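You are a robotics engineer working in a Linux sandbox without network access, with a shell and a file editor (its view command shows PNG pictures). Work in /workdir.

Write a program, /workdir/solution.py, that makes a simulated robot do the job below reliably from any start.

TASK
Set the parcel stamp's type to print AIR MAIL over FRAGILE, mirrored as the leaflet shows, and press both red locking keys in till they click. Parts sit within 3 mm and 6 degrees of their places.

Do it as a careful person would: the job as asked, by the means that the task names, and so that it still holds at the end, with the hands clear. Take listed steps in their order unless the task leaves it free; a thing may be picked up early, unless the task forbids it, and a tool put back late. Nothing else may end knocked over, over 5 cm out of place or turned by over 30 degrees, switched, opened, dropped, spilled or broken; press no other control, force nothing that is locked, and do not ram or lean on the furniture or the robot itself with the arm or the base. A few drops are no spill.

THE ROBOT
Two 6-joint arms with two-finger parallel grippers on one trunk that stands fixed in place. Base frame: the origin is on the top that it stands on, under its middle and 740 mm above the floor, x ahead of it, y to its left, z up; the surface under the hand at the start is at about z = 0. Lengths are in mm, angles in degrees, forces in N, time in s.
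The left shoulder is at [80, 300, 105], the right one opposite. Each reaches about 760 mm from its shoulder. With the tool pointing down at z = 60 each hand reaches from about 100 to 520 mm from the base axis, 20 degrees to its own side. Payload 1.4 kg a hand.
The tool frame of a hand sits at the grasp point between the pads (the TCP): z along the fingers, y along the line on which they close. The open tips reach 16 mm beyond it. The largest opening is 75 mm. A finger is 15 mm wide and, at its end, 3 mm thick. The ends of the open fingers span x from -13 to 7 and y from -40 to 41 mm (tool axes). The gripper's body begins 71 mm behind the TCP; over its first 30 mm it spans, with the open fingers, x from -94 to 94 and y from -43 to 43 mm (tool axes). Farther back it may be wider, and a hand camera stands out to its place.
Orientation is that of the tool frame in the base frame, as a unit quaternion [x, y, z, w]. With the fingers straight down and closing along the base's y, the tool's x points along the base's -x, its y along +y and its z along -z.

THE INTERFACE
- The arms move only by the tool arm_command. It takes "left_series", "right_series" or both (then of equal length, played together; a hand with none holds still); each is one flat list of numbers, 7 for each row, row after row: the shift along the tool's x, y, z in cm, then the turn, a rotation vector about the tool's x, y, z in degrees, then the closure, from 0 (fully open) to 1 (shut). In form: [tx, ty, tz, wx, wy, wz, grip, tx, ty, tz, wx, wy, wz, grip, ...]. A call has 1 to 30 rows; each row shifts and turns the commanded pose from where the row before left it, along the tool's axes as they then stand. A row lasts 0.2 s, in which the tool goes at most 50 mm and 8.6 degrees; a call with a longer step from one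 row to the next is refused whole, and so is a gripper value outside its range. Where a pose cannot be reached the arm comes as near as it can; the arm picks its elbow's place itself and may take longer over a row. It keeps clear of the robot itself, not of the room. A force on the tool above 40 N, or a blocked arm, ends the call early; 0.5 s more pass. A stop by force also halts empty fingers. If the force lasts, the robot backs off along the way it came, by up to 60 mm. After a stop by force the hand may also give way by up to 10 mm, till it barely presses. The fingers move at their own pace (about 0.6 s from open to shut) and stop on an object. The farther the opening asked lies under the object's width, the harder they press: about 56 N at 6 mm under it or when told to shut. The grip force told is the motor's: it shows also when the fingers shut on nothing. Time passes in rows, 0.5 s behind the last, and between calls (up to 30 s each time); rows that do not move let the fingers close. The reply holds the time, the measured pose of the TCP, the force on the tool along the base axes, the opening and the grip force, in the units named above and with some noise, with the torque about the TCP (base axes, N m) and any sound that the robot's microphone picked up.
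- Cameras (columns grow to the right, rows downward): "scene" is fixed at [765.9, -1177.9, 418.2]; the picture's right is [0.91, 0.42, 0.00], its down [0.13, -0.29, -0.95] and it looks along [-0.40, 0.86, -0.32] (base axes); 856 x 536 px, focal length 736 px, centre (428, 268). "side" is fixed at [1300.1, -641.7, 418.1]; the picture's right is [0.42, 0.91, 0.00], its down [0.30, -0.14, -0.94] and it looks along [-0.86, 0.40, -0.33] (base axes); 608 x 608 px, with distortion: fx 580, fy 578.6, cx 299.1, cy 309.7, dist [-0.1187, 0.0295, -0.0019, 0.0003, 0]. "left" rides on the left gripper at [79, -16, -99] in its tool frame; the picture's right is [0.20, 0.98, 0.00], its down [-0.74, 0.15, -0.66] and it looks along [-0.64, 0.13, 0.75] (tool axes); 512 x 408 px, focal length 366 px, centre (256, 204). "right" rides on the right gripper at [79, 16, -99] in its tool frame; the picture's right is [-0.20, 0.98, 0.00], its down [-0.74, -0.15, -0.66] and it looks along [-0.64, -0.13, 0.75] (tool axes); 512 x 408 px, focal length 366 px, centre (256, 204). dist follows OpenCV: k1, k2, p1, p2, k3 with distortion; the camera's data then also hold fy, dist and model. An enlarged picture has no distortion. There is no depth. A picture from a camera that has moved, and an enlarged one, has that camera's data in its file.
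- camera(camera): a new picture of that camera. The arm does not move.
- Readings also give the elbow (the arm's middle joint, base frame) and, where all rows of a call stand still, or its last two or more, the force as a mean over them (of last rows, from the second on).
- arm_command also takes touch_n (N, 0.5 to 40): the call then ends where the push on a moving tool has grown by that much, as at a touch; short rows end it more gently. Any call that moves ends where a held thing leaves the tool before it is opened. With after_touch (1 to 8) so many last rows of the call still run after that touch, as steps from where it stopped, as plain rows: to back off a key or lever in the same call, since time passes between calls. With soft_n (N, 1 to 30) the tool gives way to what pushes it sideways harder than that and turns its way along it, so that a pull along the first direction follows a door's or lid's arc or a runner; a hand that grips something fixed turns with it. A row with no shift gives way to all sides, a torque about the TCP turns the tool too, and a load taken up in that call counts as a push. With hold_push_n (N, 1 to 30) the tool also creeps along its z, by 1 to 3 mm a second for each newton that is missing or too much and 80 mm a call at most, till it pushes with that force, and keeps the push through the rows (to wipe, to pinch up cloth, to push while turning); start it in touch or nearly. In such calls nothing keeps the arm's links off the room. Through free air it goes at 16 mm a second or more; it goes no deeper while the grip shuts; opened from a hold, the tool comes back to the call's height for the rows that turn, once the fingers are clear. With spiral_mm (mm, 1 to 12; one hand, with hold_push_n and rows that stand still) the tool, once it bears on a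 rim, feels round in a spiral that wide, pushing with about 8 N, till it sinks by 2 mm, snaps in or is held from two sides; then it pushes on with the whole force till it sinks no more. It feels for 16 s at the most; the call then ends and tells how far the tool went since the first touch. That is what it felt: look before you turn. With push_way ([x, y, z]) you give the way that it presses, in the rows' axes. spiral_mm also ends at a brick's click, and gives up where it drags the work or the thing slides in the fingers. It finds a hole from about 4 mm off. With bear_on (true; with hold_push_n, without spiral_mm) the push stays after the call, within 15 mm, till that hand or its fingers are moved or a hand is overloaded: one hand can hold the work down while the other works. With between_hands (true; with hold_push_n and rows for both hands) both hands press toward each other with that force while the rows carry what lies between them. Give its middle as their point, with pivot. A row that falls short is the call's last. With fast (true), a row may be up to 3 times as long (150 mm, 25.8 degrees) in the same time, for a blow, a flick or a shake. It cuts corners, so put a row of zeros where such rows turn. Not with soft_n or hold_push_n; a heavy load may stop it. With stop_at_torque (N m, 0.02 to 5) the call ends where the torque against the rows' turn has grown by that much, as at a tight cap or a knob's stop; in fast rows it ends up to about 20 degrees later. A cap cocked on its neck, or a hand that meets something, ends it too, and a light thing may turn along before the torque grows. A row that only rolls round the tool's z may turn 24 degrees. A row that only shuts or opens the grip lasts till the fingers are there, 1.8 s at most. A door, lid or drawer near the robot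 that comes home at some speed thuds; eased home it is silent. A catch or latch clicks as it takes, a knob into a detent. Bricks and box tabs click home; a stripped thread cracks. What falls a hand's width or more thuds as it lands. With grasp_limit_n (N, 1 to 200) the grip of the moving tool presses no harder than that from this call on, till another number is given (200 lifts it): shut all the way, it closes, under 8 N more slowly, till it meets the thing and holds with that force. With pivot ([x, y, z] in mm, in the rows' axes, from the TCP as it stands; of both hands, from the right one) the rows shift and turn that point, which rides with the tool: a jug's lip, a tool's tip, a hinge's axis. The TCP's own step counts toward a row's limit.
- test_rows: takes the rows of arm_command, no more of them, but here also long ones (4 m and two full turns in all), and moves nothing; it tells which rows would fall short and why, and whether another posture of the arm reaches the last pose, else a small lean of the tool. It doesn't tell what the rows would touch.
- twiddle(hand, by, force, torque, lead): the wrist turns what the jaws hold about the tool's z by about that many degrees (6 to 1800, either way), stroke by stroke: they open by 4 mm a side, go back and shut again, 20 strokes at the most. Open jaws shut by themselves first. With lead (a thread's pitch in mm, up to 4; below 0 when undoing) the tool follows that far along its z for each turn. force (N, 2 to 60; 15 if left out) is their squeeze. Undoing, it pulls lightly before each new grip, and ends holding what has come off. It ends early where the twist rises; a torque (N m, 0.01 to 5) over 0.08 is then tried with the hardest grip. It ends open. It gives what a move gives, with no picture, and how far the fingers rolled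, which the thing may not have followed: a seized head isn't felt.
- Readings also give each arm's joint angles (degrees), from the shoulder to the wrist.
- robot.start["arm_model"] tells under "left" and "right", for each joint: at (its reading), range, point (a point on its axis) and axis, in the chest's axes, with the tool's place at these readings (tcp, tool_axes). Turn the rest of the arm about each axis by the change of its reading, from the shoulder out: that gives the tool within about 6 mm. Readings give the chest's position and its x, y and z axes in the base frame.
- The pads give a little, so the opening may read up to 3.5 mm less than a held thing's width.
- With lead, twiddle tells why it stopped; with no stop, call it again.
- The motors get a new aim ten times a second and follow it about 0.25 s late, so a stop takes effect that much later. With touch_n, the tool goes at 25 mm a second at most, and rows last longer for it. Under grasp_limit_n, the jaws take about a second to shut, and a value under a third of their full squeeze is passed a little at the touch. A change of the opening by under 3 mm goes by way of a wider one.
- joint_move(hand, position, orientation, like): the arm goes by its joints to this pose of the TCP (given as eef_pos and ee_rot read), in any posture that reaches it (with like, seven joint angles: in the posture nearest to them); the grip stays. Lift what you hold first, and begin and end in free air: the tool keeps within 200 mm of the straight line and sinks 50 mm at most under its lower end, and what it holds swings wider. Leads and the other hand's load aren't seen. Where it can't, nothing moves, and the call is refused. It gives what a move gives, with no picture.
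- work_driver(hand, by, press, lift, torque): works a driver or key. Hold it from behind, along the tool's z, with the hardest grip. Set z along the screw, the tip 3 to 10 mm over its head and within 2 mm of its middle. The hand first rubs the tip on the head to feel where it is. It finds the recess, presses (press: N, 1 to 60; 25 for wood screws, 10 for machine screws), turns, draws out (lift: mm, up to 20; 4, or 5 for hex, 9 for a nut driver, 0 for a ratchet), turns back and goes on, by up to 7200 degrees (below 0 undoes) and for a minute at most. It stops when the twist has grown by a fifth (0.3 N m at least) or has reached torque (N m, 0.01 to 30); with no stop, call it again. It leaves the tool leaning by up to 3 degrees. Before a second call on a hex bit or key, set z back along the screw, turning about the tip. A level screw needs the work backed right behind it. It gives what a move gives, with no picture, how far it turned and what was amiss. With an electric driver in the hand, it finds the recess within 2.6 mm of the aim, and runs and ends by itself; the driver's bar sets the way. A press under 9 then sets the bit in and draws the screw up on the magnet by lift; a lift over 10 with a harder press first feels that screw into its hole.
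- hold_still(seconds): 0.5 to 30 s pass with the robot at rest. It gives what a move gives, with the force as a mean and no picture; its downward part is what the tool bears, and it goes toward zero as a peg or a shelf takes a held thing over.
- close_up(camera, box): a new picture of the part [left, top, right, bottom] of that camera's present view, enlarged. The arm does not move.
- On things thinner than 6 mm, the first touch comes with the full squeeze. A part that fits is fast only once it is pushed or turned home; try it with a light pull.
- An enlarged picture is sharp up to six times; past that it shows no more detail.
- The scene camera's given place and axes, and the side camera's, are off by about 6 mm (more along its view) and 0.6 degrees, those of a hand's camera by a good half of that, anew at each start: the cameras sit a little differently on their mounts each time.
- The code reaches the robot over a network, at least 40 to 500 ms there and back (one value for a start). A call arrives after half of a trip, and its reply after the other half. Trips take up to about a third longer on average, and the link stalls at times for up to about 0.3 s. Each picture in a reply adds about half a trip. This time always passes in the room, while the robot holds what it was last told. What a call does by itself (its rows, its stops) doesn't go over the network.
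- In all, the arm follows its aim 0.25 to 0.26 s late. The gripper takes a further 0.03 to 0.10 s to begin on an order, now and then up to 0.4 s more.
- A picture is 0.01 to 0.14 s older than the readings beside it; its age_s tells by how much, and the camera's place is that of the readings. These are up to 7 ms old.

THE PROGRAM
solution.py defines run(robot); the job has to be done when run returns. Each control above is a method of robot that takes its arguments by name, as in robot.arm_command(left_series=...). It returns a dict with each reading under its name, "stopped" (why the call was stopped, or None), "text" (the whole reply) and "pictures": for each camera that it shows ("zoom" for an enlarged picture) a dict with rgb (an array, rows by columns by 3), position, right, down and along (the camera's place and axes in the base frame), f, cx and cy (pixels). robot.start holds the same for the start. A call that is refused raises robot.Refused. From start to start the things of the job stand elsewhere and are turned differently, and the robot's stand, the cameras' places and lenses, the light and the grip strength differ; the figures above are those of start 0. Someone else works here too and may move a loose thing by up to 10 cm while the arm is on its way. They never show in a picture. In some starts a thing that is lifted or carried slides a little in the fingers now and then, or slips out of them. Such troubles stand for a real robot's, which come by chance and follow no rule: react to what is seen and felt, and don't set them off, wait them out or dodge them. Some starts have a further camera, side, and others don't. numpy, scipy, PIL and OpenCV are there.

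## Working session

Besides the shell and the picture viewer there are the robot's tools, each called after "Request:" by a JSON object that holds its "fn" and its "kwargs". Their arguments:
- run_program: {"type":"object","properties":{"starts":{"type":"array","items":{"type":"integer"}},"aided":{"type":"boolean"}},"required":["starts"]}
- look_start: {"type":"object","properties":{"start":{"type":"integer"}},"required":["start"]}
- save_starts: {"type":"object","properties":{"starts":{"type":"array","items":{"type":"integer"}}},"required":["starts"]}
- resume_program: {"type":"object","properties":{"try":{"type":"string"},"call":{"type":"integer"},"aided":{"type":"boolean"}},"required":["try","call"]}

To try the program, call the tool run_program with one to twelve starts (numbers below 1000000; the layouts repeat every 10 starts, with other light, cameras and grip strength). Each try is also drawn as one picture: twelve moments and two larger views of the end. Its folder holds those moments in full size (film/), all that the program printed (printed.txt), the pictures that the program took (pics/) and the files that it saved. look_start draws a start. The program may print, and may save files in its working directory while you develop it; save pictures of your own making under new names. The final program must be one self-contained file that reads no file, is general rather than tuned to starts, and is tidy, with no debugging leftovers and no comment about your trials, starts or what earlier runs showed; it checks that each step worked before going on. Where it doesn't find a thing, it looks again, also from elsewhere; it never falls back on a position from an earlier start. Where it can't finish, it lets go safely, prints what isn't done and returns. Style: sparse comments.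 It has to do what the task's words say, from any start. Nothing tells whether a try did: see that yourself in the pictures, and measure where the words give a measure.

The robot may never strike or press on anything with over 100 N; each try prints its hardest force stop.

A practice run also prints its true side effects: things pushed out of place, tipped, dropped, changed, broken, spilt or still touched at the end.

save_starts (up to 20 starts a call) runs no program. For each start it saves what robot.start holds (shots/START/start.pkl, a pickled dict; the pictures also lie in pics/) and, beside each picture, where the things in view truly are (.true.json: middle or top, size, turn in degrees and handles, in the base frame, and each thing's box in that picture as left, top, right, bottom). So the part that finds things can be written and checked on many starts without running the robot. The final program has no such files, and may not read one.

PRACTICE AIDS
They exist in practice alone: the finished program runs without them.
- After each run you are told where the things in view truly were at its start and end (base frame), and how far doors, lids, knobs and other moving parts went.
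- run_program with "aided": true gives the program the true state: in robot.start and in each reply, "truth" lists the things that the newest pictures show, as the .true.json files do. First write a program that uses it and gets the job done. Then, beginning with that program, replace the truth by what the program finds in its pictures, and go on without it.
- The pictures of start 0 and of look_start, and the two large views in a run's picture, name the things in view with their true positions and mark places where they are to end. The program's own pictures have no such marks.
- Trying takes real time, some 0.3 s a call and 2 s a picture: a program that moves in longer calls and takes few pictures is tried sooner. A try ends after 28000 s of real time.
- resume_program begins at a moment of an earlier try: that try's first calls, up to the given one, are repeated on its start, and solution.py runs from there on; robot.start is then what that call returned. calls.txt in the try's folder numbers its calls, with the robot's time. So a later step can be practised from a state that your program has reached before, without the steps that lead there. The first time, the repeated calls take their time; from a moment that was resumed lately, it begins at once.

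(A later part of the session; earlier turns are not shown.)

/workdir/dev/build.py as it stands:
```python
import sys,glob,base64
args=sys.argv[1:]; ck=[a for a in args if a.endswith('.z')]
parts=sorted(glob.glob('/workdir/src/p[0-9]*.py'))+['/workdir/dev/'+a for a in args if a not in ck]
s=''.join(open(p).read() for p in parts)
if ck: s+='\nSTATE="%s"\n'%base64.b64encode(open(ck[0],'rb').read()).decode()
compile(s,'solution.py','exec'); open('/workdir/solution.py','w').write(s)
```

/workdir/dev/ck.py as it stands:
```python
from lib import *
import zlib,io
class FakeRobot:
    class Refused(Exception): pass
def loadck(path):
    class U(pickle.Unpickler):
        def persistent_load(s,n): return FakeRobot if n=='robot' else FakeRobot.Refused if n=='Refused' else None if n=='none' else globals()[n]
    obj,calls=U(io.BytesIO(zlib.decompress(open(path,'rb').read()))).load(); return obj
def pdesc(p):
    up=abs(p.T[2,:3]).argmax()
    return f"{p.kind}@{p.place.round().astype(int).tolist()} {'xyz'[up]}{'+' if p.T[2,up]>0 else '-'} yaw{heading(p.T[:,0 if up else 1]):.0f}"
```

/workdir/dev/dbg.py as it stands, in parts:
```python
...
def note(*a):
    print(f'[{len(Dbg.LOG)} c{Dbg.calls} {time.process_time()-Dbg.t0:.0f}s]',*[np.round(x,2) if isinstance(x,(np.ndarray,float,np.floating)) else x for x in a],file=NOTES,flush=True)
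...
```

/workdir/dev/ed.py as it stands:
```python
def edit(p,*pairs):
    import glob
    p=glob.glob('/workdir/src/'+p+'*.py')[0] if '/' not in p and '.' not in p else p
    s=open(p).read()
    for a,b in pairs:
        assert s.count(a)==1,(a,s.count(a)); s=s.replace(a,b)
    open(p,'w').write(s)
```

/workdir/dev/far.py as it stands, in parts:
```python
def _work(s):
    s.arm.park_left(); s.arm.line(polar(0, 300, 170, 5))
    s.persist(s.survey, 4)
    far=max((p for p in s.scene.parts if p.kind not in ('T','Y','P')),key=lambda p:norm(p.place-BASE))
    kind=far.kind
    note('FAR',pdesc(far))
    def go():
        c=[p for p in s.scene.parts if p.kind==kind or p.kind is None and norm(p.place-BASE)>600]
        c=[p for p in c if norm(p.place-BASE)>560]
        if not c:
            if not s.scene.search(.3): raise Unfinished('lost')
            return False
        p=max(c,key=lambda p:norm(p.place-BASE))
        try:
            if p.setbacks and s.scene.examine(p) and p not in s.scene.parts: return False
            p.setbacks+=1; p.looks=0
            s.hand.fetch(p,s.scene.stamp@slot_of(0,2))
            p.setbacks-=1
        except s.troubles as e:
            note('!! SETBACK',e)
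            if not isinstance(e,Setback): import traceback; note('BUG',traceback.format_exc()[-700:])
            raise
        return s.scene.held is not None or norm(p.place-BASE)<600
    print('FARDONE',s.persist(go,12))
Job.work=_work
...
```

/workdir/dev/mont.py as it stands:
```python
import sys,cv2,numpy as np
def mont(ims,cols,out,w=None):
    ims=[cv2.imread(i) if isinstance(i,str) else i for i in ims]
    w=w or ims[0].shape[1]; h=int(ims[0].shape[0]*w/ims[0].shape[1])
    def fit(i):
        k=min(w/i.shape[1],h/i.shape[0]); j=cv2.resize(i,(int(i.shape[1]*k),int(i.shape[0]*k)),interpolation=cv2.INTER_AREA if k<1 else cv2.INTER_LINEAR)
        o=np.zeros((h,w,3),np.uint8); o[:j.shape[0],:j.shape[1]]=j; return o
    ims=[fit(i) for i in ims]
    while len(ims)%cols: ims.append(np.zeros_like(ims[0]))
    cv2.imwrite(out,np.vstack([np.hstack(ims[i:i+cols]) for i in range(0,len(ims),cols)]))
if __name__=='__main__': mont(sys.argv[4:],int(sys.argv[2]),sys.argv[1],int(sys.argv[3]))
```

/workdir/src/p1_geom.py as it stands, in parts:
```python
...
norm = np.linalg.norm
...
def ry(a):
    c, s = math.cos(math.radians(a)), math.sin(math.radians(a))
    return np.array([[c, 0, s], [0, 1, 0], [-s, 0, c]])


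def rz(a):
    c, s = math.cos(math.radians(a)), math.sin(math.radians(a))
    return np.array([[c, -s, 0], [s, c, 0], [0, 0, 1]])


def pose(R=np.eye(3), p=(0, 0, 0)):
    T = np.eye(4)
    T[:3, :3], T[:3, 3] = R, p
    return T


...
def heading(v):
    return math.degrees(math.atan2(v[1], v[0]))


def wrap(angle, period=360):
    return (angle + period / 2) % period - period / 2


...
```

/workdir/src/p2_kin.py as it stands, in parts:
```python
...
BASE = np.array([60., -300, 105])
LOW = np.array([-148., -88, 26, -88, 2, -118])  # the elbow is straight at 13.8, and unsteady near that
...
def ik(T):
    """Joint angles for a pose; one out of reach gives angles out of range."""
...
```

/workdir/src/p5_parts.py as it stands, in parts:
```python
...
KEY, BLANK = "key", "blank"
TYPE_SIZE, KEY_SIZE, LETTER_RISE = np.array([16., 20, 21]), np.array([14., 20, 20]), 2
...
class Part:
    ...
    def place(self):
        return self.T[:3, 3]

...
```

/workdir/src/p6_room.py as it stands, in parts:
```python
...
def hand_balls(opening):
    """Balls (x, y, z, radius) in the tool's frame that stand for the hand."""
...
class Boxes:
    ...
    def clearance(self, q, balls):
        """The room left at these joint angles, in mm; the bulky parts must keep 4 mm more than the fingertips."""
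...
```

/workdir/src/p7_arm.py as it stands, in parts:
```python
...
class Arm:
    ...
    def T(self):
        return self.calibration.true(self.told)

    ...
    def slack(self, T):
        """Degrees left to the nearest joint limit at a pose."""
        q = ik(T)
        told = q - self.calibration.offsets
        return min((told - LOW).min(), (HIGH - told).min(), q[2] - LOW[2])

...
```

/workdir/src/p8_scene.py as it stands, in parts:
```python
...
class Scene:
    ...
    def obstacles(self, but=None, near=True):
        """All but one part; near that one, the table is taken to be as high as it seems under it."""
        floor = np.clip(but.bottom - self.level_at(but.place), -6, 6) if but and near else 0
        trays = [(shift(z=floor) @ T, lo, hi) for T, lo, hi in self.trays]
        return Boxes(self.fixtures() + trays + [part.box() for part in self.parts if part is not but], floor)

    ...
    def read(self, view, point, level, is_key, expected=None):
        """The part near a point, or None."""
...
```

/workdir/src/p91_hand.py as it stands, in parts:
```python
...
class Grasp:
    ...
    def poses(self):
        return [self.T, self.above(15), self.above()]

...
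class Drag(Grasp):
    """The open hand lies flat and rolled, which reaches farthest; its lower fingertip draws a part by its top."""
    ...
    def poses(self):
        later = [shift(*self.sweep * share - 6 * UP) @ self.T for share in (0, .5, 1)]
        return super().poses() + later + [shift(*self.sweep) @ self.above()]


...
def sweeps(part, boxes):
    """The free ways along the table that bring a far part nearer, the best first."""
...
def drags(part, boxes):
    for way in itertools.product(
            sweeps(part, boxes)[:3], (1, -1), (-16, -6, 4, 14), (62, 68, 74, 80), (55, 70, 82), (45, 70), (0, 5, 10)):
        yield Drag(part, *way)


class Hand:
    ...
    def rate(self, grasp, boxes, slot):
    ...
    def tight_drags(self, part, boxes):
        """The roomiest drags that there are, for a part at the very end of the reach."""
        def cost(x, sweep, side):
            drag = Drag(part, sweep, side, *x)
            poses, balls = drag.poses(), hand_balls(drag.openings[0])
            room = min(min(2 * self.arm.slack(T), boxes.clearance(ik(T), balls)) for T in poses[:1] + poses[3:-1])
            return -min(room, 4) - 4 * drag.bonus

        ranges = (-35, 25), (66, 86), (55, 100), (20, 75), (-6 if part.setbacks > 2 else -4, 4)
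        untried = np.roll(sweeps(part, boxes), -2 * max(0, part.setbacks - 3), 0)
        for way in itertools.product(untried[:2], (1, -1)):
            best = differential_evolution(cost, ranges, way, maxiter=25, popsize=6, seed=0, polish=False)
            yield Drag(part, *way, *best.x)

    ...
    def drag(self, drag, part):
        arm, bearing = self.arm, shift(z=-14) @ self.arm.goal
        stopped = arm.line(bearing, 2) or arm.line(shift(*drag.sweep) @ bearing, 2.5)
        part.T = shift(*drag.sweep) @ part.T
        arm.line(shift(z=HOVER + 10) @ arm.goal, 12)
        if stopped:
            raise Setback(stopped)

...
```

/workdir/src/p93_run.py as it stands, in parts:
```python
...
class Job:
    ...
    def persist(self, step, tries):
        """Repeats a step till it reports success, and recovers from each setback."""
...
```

```bash
cd /workdir; cat src/p6_room.py; sed -n 100,194p src/p4_stamp.py
```

```text
# ---------------------------------------------------------------- keeping clear of things

def finger_back(z):
    """Where a finger's slanted back, and its pad's end, lie along the tool's x."""
    return np.interp(z, (-51, -46, -35, 12, 16), (-94, -70, -52, -7.8, -7.6))


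def hand_balls(opening):
    """Balls (x, y, z, radius) in the tool's frame that stand for the hand."""
    balls = []
    for z in (16, 12, 8, 4, 0, -5, -10, -16, -23, -30, -37, -44, -51):
        back = finger_back(z)
        thick = np.interp(z, (-45, -15, 0, 16), (25, 10, 6, 3))
        for x in np.linspace(back, 7, 4 if z > -10 else 6):
            balls += [(x, side * (opening / 2 + out), z, 0) for side in (-1, 1) for out in (0, thick)]
    wide = max(43, opening / 2 + 28)
    balls += [(x, y, -72, 12) for x in np.linspace(-85, -2, 6) for y in np.linspace(9 - wide, wide - 9, 6)]
    balls += [(-44, 0, z, 31) for z in (-100, -125)] + [(86, 17, -109, 19)]
    balls += [(x, x / 5, -112, 9) for x in (0, 15, 30, 45, 60)]
    return np.array(balls, float)


def arm_balls(points, axes):
    elbow, knuckle, wrist = points[2:5]
    balls = [(*(elbow + t * (knuckle - elbow)), 48) for t in np.linspace(0, 1, 7)]
    return np.array(balls + [(*(wrist - d * axes[4]), 38) for d in (-10, 20, 50)])


class Boxes:
    """Things in the way, each as (pose, low corner, high corner)."""

    def __init__(self, boxes, floor=0.):
        self.boxes, self.floor = boxes, floor
        frames = np.array([inv(T @ pose(p=np.add(lo, hi) / 2)) for T, lo, hi in boxes])
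        self.turns, self.shifts = frames[:, :3, :3].transpose(0, 2, 1), frames[:, None, :3, 3]
        self.halves = np.array([np.subtract(hi, lo) / 2 for _, lo, hi in boxes])[:, None]

    def distance(self, points):
        beyond = abs(points @ self.turns + self.shifts) - self.halves
        return (norm(np.maximum(beyond, 0), axis=2) + np.minimum(beyond.max(2), 0)).min(0)

    def screens(self, eye, points):
        """Which of the points are hidden from the eye."""
        start = eye[None] @ self.turns + self.shifts
        way = points @ self.turns + self.shifts - start + 1e-9
        a, b = (-self.halves - start) / way, (self.halves - start) / way
        enter, leave = np.minimum(a, b).max(2), np.maximum(a, b).min(2)
        return ((enter < leave) & (enter < 1) & (leave > 0)).any(0)

    def clearance(self, q, balls):
        """The room left at these joint angles, in mm; the bulky parts must keep 4 mm more than the fingertips."""
        T, points, axes = chain(q)
        hand = np.c_[apply(T, balls[:, :3]), balls[:, 3] + np.interp(balls[:, 2], (-50, -10), (4, 0))]
        every = np.vstack([hand, arm_balls(points, axes)])
        upper_arm = points[1] + np.outer(np.linspace(0, 1, 9), points[2] - points[1])
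        own = (norm(hand[:, None, :3] - upper_arm, axis=2).min(1) - hand[:, 3]).min() - 35
        return min(own, (np.minimum(self.distance(every[:, :3]), every[:, 2] - self.floor) - every[:, 3]).min())


def robot_boxes():
    boxes = [(shift(), (-51, -51, 0), (51, 51, 55)), (pose(ry(-13)), (-32, -32, 0), (32, 32, 480)),
             (shift(60, 300), (-150, -55, 60), (70, 55, 640)), (shift(60, 300), (0, -75, 320), (260, 75, 640))]
    for side in (-300, 300):
        boxes += [(shift(60, side), (-36, -100, 0), (36, 100, 6)), (shift(60, side), (-38, -38, 0), (38, 38, 75))]
    return boxes


def leaflet_boxes(T, half=LEAFLET_HALF):
    return [(T @ pose(rx(LEAFLET_LEAN)), (-half, -2, -8), (half, LEAFLET_HEIGHT + 5, 3)),
            (T, (-.75 * half, 65, 0), (.75 * half, 200, 110))]


def joint_steps(a, b, mm=40, degrees=7.5):
    """Joint angles from a to b, so close together that the tool can go from each to the next in one row."""
    count = max(1, math.ceil(abs(b - a).max() / degrees))
    while True:
        steps = np.linspace(a, b, count + 1)
        poses = [fk(q) for q in steps]
        worst = (np.array([gap(A, B) for A, B in zip(poses, poses[1:])]) / (mm, degrees)).max()
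        if worst <= 1:
            return list(steps[1:])
        count = math.ceil(count * worst)


def line_steps(A, B, mm=40, degrees=7.5):
    """Poses from A to B, one to a row. An elbow that is nearly straight must go slowly, or the arm swings."""
    (distance, angle), elbow = gap(A, B), (ik(A)[2], ik(B)[2])
    rows = distance / mm, angle / degrees, abs(elbow[0] - elbow[1]) / max(.7, (min(elbow) - 24) / 6)
    move, count = twist(A, B), max(1, math.ceil(max(rows) - 1e-6))
    return [pose(rot(move[3:] * t) @ A[:3, :3], A[:3, 3] + move[:3] * t) for t in np.arange(1, count + 1) / count]
    tries.sort(key=lambda t: -t[0])
    fits = [Fit(view, T, stamp_edges, (8, 6, 4, 3, 2, 2), 4, [30] * 3 + [10] * 3) for _, T in tries[:2 + len(guesses)]]
    return max(fits, key=stamp_merit)


def leaflet_corners():
    """In the frame at the middle of its lower edge, x along that edge and y away from the reader."""
    up = rx(LEAFLET_LEAN)[:, 1] * LEAFLET_HEIGHT
    return np.array([(s * LEAFLET_HALF, 0, 2) + h * up for s, h in ((-1, 0), (1, 0), (1, 1), (-1, 1))])


def search_leaflet(views, stamp):
    """The leaflet's pose and the share of its outline that the pictures confirm."""
    a, b, c, d = leaflet_corners()
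    outline = np.array([(a, b, (0, -1, 0)), (b, c, (1, 0, 0)), (c, d, UNKNOWN), (d, a, (-1, 0, 0))], float)
    maps = [EdgeMap(view, view.log[..., 0], 5, .02) for view in views]

    def rate(poses, edges):
        poses = np.array(poses)
        turned = [np.einsum("hij,nj->hni", poses[:, :3, :3], part) for part in dots(edges, 20)]
        turned[0] += poses[:, None, :3, 3]
        strength, seen = np.sum([m.support(*turned) for m in maps], 0).sum(2)
        return strength - .25 * seen, strength / np.maximum(seen, 30)

    ground = stamp @ shift(z=-STAMP_TOP)
    lines = [ground @ pose(rz(turn)) @ shift(y=depth)
             for turn in np.arange(-36, 37, 1.5) for depth in range(80, 420, 4)]
    score, _ = rate(lines, outline[:1])
    poses = [lines[i] @ shift(x) for i in np.argsort(-score)[:25] for x in range(-320, 321, 4)]
    score, _ = rate(poses, outline)
    poses = [poses[score.argmax()] @ pose(rz(turn), (x, y, 0))
             for turn in (-1, -.5, 0, .5, 1) for x in range(-6, 7, 2) for y in range(-4, 5, 2)]
    score, share = rate(poses, outline)
    return poses[score.argmax()], share[score.argmax()]


# ---------------------------------------------------------------- from the arm's readings to its true pose

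def finger_tips(views):
    """Pixels of the two fingertips, from many pictures in which only the fingers stay dark; None if unclear."""
    lightest = np.exp(np.percentile([view.log[..., 0] for view in views], 85, axis=0))
    dark = lightest < .6 * np.median(lightest[300:340, 100:150]) + .4 * np.median(lightest[:90])
    labels = cv2.connectedComponents(dark.astype(np.uint8))[1]
    tips = []
    for (left, right), root in (((110, 210), (320, 130)), ((320, 410), (300, 450))):
        rows, columns = np.nonzero(labels[:, left:right] == labels[root])
        if not dark[root] or not 100 < rows.min() < 210:
            return None
        top = rows <= rows.min() + 4
        tips.append((left + columns[top].mean(), rows[top].mean()))
    return np.array(tips)


class Calibration:
    """The joints' offsets, the camera's seat on the hand, and the stamp's place."""

    SPREAD = np.array([3] * 5 + [.35] * 3 + [2.5] * 3)

    def __init__(self, told_mount):
        self.told_mount = told_mount
        self.adopt(np.zeros(len(self.SPREAD)))

    def adopt(self, x):
        self.x, self.offsets = x, np.r_[0, x[:5]]
        self.mount = self.told_mount @ pose(rot(x[5:8]), x[8:11])

    def true(self, told):
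        return fk(ik(told) + self.offsets)

    def camera(self, view):
        return self.true(view.told @ inv(self.told_mount)) @ self.mount

    def solve(self, fits, tips=None):
        """Adjusts itself to fits of the stamp from many postures; gives the stamp's pose and each fit's misfit."""
        floor = np.diag(np.square([.5] * 3 + [.15] * 3))
        weights = [np.linalg.inv(np.linalg.cholesky(np.linalg.inv(fit.information) / 4 + floor)) for fit in fits]
        angles = [ik(fit.view.told @ inv(self.told_mount)) for fit in fits]
        view = fits[0].view

        def stamp_of(x):
            return pose(rz(x[-1]), (x[-3], x[-2], STAMP_TOP))

        def misfits(x):
            self.adopt(x[:-3])
            misses = [weight @ twist(fit.T, fit.view.T @ inv(fk(q + self.offsets) @ self.mount) @ stamp_of(x))
                      for fit, weight, q in zip(fits, weights, angles)]
            if tips is not None:
                points = [(5.2, .8 + side * (view.opening / 2 + 2), 15.3) for side in (-1, 1)]
                misses.append((view.project(apply(view.T @ inv(self.mount), points)) - tips).ravel() / .7)
            return np.concatenate(misses + [x[:-3] / self.SPREAD])

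        first = self.camera(view) @ inv(view.T) @ fits[0].T
        start = np.r_[self.x, first[:2, 3], heading(first[:, 0])]
        x = least_squares(misfits, start, loss="soft_l1", f_scale=2, max_nfev=30, ftol=1e-4).x
        return stamp_of(x), norm(misfits(x)[:6 * len(fits)].reshape(-1, 6), axis=1)
```

View /workdir/runs/056_start162/film.png

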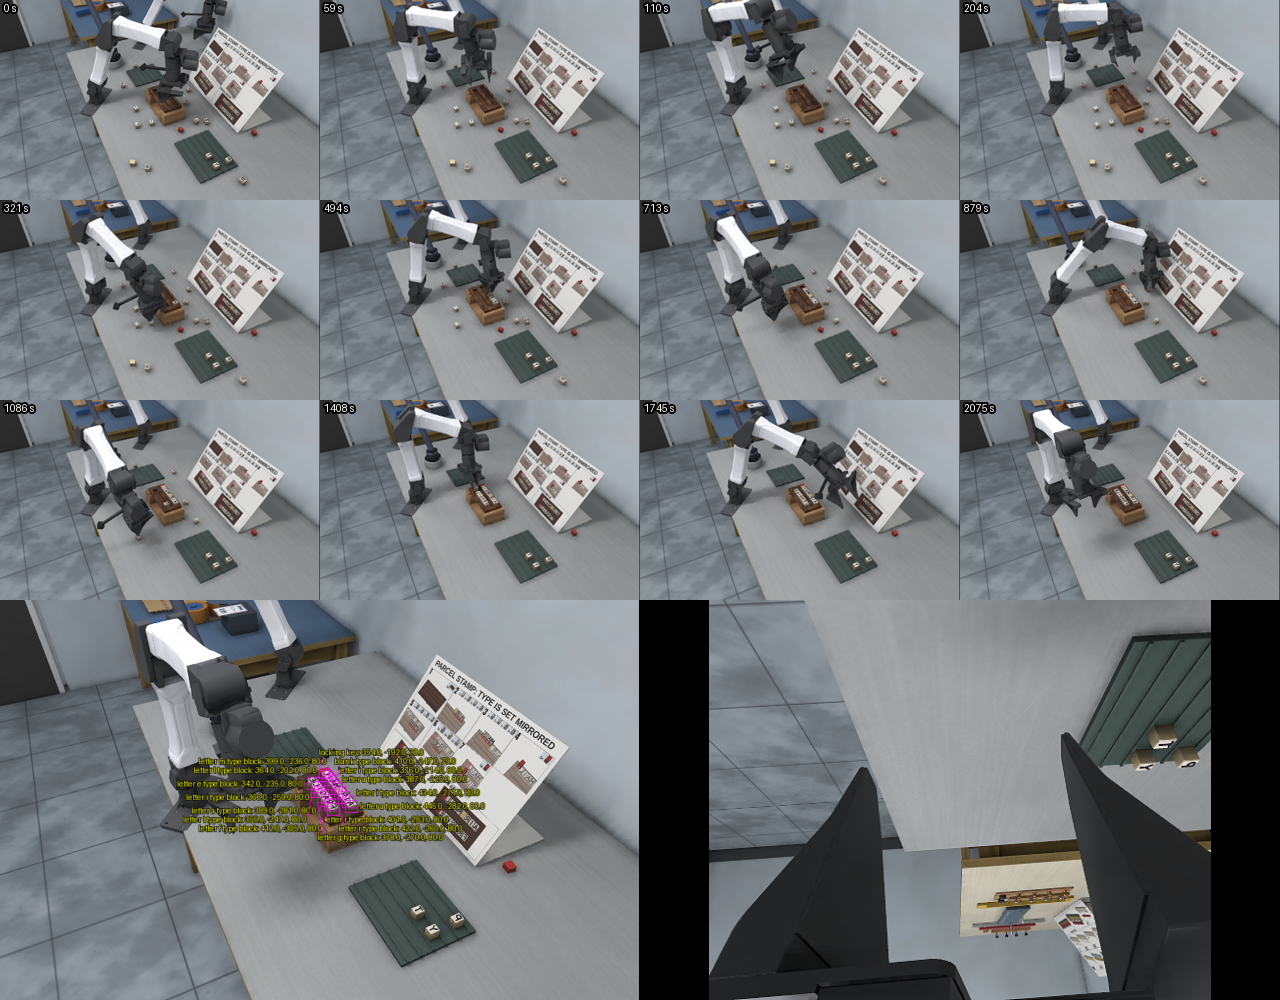

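```bash
cd /workdir; ls runs/056_start162/film; ls runs/056_start162/pics | sed -n 215,240p; ls runs/056_start162/pics | wc -l; sed -n 1005,1020p runs/056_start162/calls.txt | cut -c1-250; cat dev/t_far13.py
```

```text
00_0s.png
01_59s.png
02_110s.png
03_204s.png
04_321s.png
05_494s.png
06_713s.png
07_879s.png
08_1086s.png
09_1408s.png
10_1745s.png
11_2075s.png
151_right.json
151_right.png
155_right.json
155_right.png
158_right.json
158_right.png
159_zoom.json
159_zoom.png
162_right.json
162_right.png
166_right.json
166_right.png
169_right.json
169_right.png
174_right.json
174_right.png
179_right.json
179_right.png
183_right.json
183_right.png
187_right.json
187_right.png
191_zoom.json
191_zoom.png
192_right.json
192_right.png
526
1005 1506.4 s test_rows
1006 1507.9 s arm_command
1007 1509.6 s arm_command
1008 1512.4 s hold_still
1009 1513.7 s arm_command
1010 1516.7 s arm_command
1011 1518.2 s arm_command
1012 1519.7 s arm_command
1013 1522.1 s arm_command
1014 1529.0 s arm_command
1015 1530.1 s arm_command
1016 1532.1 s arm_command
1017 1533.6 s test_rows
1018 1534.0 s test_rows
1019 1536.7 s arm_command
1020 1539.6 s hold_still
from ck import *
from multiprocessing import Pool
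j=loadck('../runs/053_start122/ck_0153.z'); sc=j.scene; h=j.hand; arm=sc.arm
for p in sc.parts:
    if p.kind=='Y': p.T[:3,3]=(686,-499,20)
    if p.kind=='T': p.T[:3,3]=(652,-467,20)
    if p.kind=='P': p.T[:3,3]=(727,-461,20)
R=max([p for p in sc.parts if p.kind=='R'],key=lambda p:p.place[0])
R.T[:3,3]=(786,-525,11)
boxes=sc.obstacles(R)
print([(round(wrap(heading(s)-heading(R.place-BASE))),round(norm(s))) for s in sweeps(R,boxes)])
def one(a):
    turn,L,side=a
    sweep=rz(heading(R.place-BASE)+turn)[:,0]*L
    def cost(x,full=False):
        d=Drag(R,sweep,side,*x); balls=hand_balls(d.openings[0]); P=d.poses()
        sl=min(arm.slack(T) for T in P); room=min(boxes.clearance(ik(T),balls) for T in P)
        if full: return round(sl,1),round(room,1),ik(d.T).round()
        return -x[4]+20*max(0,1.2-sl)+20*max(0,1.2-room)
    r=differential_evolution(cost,((-35,35),(60,92),(30,117),(5,75),(-20,15)),maxiter=40,popsize=8,seed=0,polish=False)
    return a,r.x.round(1),cost(r.x,True)
with Pool(4) as P:
    for r in P.map(one,list(itertools.product((180,225,255),(15,30,60),(1,-1)))): print(*r)
```

```bash
cd /workdir/dev; cat lib.py | head -30; cat > t_far15.py <<'E'
from ck import *
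from multiprocessing import Pool
j=loadck('../runs/056_start162/ck_0157.z'); sc=j.scene; h=j.hand; arm=sc.arm
print('offsets',arm.calibration.offsets.round(1), [(T[:3,3].round(),round(heading(T[:,0])),lo,hi) for T,lo,hi in sc.leaflet])
print([pdesc(p) for p in sc.parts if p.place[0]>600], KEY_SIZE if 'KEY_SIZE' in globals() else '')
K=max([p for p in sc.parts if p.kind==KEY],key=lambda p:p.place[0])
sc.parts=[p for p in sc.parts if p is K or p.kind in 'TYP' ]
T0=K.T.copy()
def one(a):
    state,low,leaf,turn,L,side=a
    LOW[2]=low
    K.T=T0.copy(); K.T[:3,3]=(814,-280,10)
    if state: K.T=pose(rz(36)@ry(90),(817,-278,7))
    keep=sc.leaflet
    if not leaf: sc.leaflet=[]
    boxes=sc.obstacles(K); sc.leaflet=keep
    sweep=rz(heading(K.place-BASE)+turn)[:,0]*L
    def cost(x,full=False):
        d=Drag(K,sweep,side,*x); balls=hand_balls(d.openings[0]); P=d.poses()
        P=P[:1]+P[3:-1]
        sl=min(arm.slack(T) for T in P); room=min(boxes.clearance(ik(T),balls) for T in P)
        if full: return round(sl,1),round(room,1),ik(d.T).round()
        return -x[4]+20*max(0,1.2-sl)+20*max(0,1.5-room)
    r=differential_evolution(cost,((-35,40),(60,95),(30,117),(5,75),(-20,35)),maxiter=50,popsize=8,seed=0,polish=False)
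    return a,r.x.round(1),cost(r.x,True)
with Pool(2) as P:
    for r in P.map(one,list(itertools.product((0,1),(26,20),(1,0),(225,),(30,),(1,-1)))): print(*r)
E
time python3 t_far15.py
```

```text
import glob,pickle,json,sys,time,os
for _f in sorted(glob.glob('/workdir/src/p[0-9]*.py')): exec(compile(open(_f).read(),_f,'exec'))
from util import load,dataset
from mont import mont
np.set_printoptions(precision=2,suppress=True,linewidth=170)
def rgb(v): return np.clip(np.exp(v.log)-10,0,255).astype(np.uint8)
def show(v,T,S,col=(0,255,0),im=None,k=1):
    im=cv2.resize(rgb(v),None,fx=k,fy=k,interpolation=cv2.INTER_CUBIC) if im is None else im
    for a,b,*_ in S:
        P=apply(T,[a,b])
        if ((P-v.eye)@v.T[:3,2]).min()<10: continue
        p,q=(v.project(P)+.5)*k-.5
        if max(abs(p).max(),abs(q).max())<1e4: cv2.line(im,tuple((p*16).astype(int)),tuple((q*16).astype(int)),col,1,cv2.LINE_AA,4)
    return im
def box_lines(sz):
    h=np.array(sz)/2; S=[]
    for i in range(3):
        for u in (-1,1):
            for v in (-1,1): S.append([np.roll([-1,u,v],i)*h,np.roll([1,u,v],i)*h])
    return np.array(S)
def out(ims,cols,w=None,name='a'): mont([np.ascontiguousarray(i[:,:,::-1]) for i in ims],cols,f'/workdir/v/{name}.png',w)
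def mask_hand(v,cal,grow=4):
    T=v.T@inv(cal.mount)
    for h in finger_hulls(v.opening)+[corners((-94,-43,-84),(7,43,-64))]: v.hide(apply(T,h),grow)
def fixedcam(f):
    p=np.array(load(f)['position']); return norm(p-BASE)>860 or p[2]>520
def loadrun(run):
    L=pickle.load(open(run+'/log.pkl','rb')); F=[f for f in sorted(glob.glob(run+'/pics/*.png'),key=lambda f:int(f.split('/')[-1].split('_')[0])) if '/000_' not in f and '_scene' not in f and abs(norm(load(f)['position'])-0)>0 and not fixedcam(f)]
    if len(F)==len(L['log'])+1: F=F[1:]
    assert len(F)==len(L['log']),(len(F),len(L['log']))
offsets [ 0.  -0.4 -0.2 -4.1  0.5 -1.4] [(array([ 599., -146.,    0.]), -46, (-210, -2, -8), (210, 305, 3)), (array([ 599., -146.,    0.]), -46, (-157.5, 65, 0), (157.5, 200, 110))]
['M@[605, -283, 11] z+ yaw-149', 'T@[651, -467, 20] z+ yaw-46', 'Y@[686, -499, 20] z+ yaw-46', 'P@[726, -460, 20] z+ yaw-46', 'R@[788, -524, 11] z+ yaw51'] [14. 20. 20.]Traceback (most recent call last):
  File "/workdir/dev/t_far15.py", line 7, in <module>
    sc.parts=[p for p in sc.parts if p is K or p.kind in 'TYP' ]
                                               ^^^^^^^^^^^^^^^
TypeError: 'in <string>' requires string as left operand, not NoneType

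real	0m0.549s
user	0m0.552s
sys	0m0.049s
```

```bash
cd /workdir/dev; python3 - <<'E'
s=open('t_far15.py').read()
s=s.replace("sc.parts=[p for p in sc.parts if p is K or p.kind in 'TYP' ]","sc.parts=[p for p in sc.parts if p is K or p.kind in ('T','Y','P') ]")
s=s.replace("K.T=T0.copy(); K.T[:3,3]=(814,-280,10)","K.T=pose(rz(33),(814,-280,10))")
open('t_far15.py','w').write(s)
E
time python3 t_far15.py
```

```text
offsets [ 0.  -0.4 -0.2 -4.1  0.5 -1.4] [(array([ 599., -146.,    0.]), -46, (-210, -2, -8), (210, 305, 3)), (array([ 599., -146.,    0.]), -46, (-157.5, 65, 0), (157.5, 200, 110))]
['M@[605, -283, 11] z+ yaw-149', 'T@[651, -467, 20] z+ yaw-46', 'Y@[686, -499, 20] z+ yaw-46', 'P@[726, -460, 20] z+ yaw-46', 'R@[788, -524, 11] z+ yaw51'] [14. 20. 20.]
(0, 26, 1, 225, 30, 1) [12.1 80.4 77.8 71.2  5.4] (np.float64(1.7), np.float64(1.8), array([ -6.,  82.,  28., -10.,  71.,  74.]))
(0, 26, 1, 225, 30, -1) [-34.6  60.   92.5  16.6 -16.7] (np.float64(2.3), np.float64(-4.7), array([  -4.,   76.,   28.,   23.,   56., -115.]))
(0, 26, 0, 225, 30, 1) [-21.4  76.7  92.2  73.9  27.9] (np.float64(1.6), np.float64(1.8), array([  2.,  82.,  28.,  -5., 111.,  97.]))
(0, 26, 0, 225, 30, -1) [-20.9  77.   91.5  74.   27.6] (np.float64(2.3), np.float64(1.9), array([  1.,  81.,  28.,  -6.,  70., -96.]))
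(0, 20, 1, 225, 30, 1) [11.8 79.8 78.1 72.7  6.2] (np.float64(4.9), np.float64(1.6), array([-6., 83., 25., -7., 71., 75.]))
(0, 20, 1, 225, 30, -1) [-34.8  69.6  72.8  54.6 -19.6] (np.float64(13.9), np.float64(-4.7), array([ -5.,  74.,  34.,   9.,  52., -90.]))
(0, 20, 0, 225, 30, 1) [-20.5  76.1  93.   74.2  28.7] (np.float64(4.3), np.float64(1.7), array([  1.,  83.,  24.,  -2., 110.,  98.]))
(0, 20, 0, 225, 30, -1) [-18.8  76.2  91.3  74.6  28.4] (np.float64(3.9), np.float64(1.8), array([  2.,  83.,  24.,  -2.,  72., -96.]))
(1, 26, 1, 225, 30, 1) [13.6 76.5 74.1 34.5 -4.7] (np.float64(1.7), np.float64(1.5), array([-6., 83., 28., -6., 69., 69.]))
(1, 26, 1, 225, 30, -1) [-32.7  65.9  90.7  28.3 -19.4] (np.float64(9.6), np.float64(-6.1), array([  -4.,   71.,   44.,    5.,   56., -108.]))
(1, 26, 0, 225, 30, 1) [-24.5  73.8  91.2  54.9  20.1] (np.float64(2.0), np.float64(2.0), array([  3.,  82.,  28.,  -2., 115.,  99.]))
(1, 26, 0, 225, 30, -1) [-17.2  75.5  89.   71.8  21.5] (np.float64(1.3), np.float64(1.6), array([  2.,  82.,  27.,  -4.,  74., -93.]))
(1, 20, 1, 225, 30, 1) [13.2 76.4 74.8 44.9 -3.7] (np.float64(5.4), np.float64(1.6), array([-6., 83., 25., -4., 70., 70.]))
(1, 20, 1, 225, 30, -1) [-33.1  66.6  94.6  35.5 -17.7] (np.float64(6.0), np.float64(-6.1), array([  -4.,   71.,   44.,    4.,   55., -112.]))
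(1, 20, 0, 225, 30, 1) [-18.3  75.6  88.6  75.   22.6] (np.float64(4.3), np.float64(1.6), array([  1.,  83.,  24.,  -2., 108.,  93.]))
(1, 20, 0, 225, 30, -1) [-20.9  75.   90.1  74.8  22.5] (np.float64(3.1), np.float64(1.5), array([  1.,  83.,  23.,  -0.,  70., -96.]))
real	0m44.294s
user	1m25.872s
sys	0m0.064s
```

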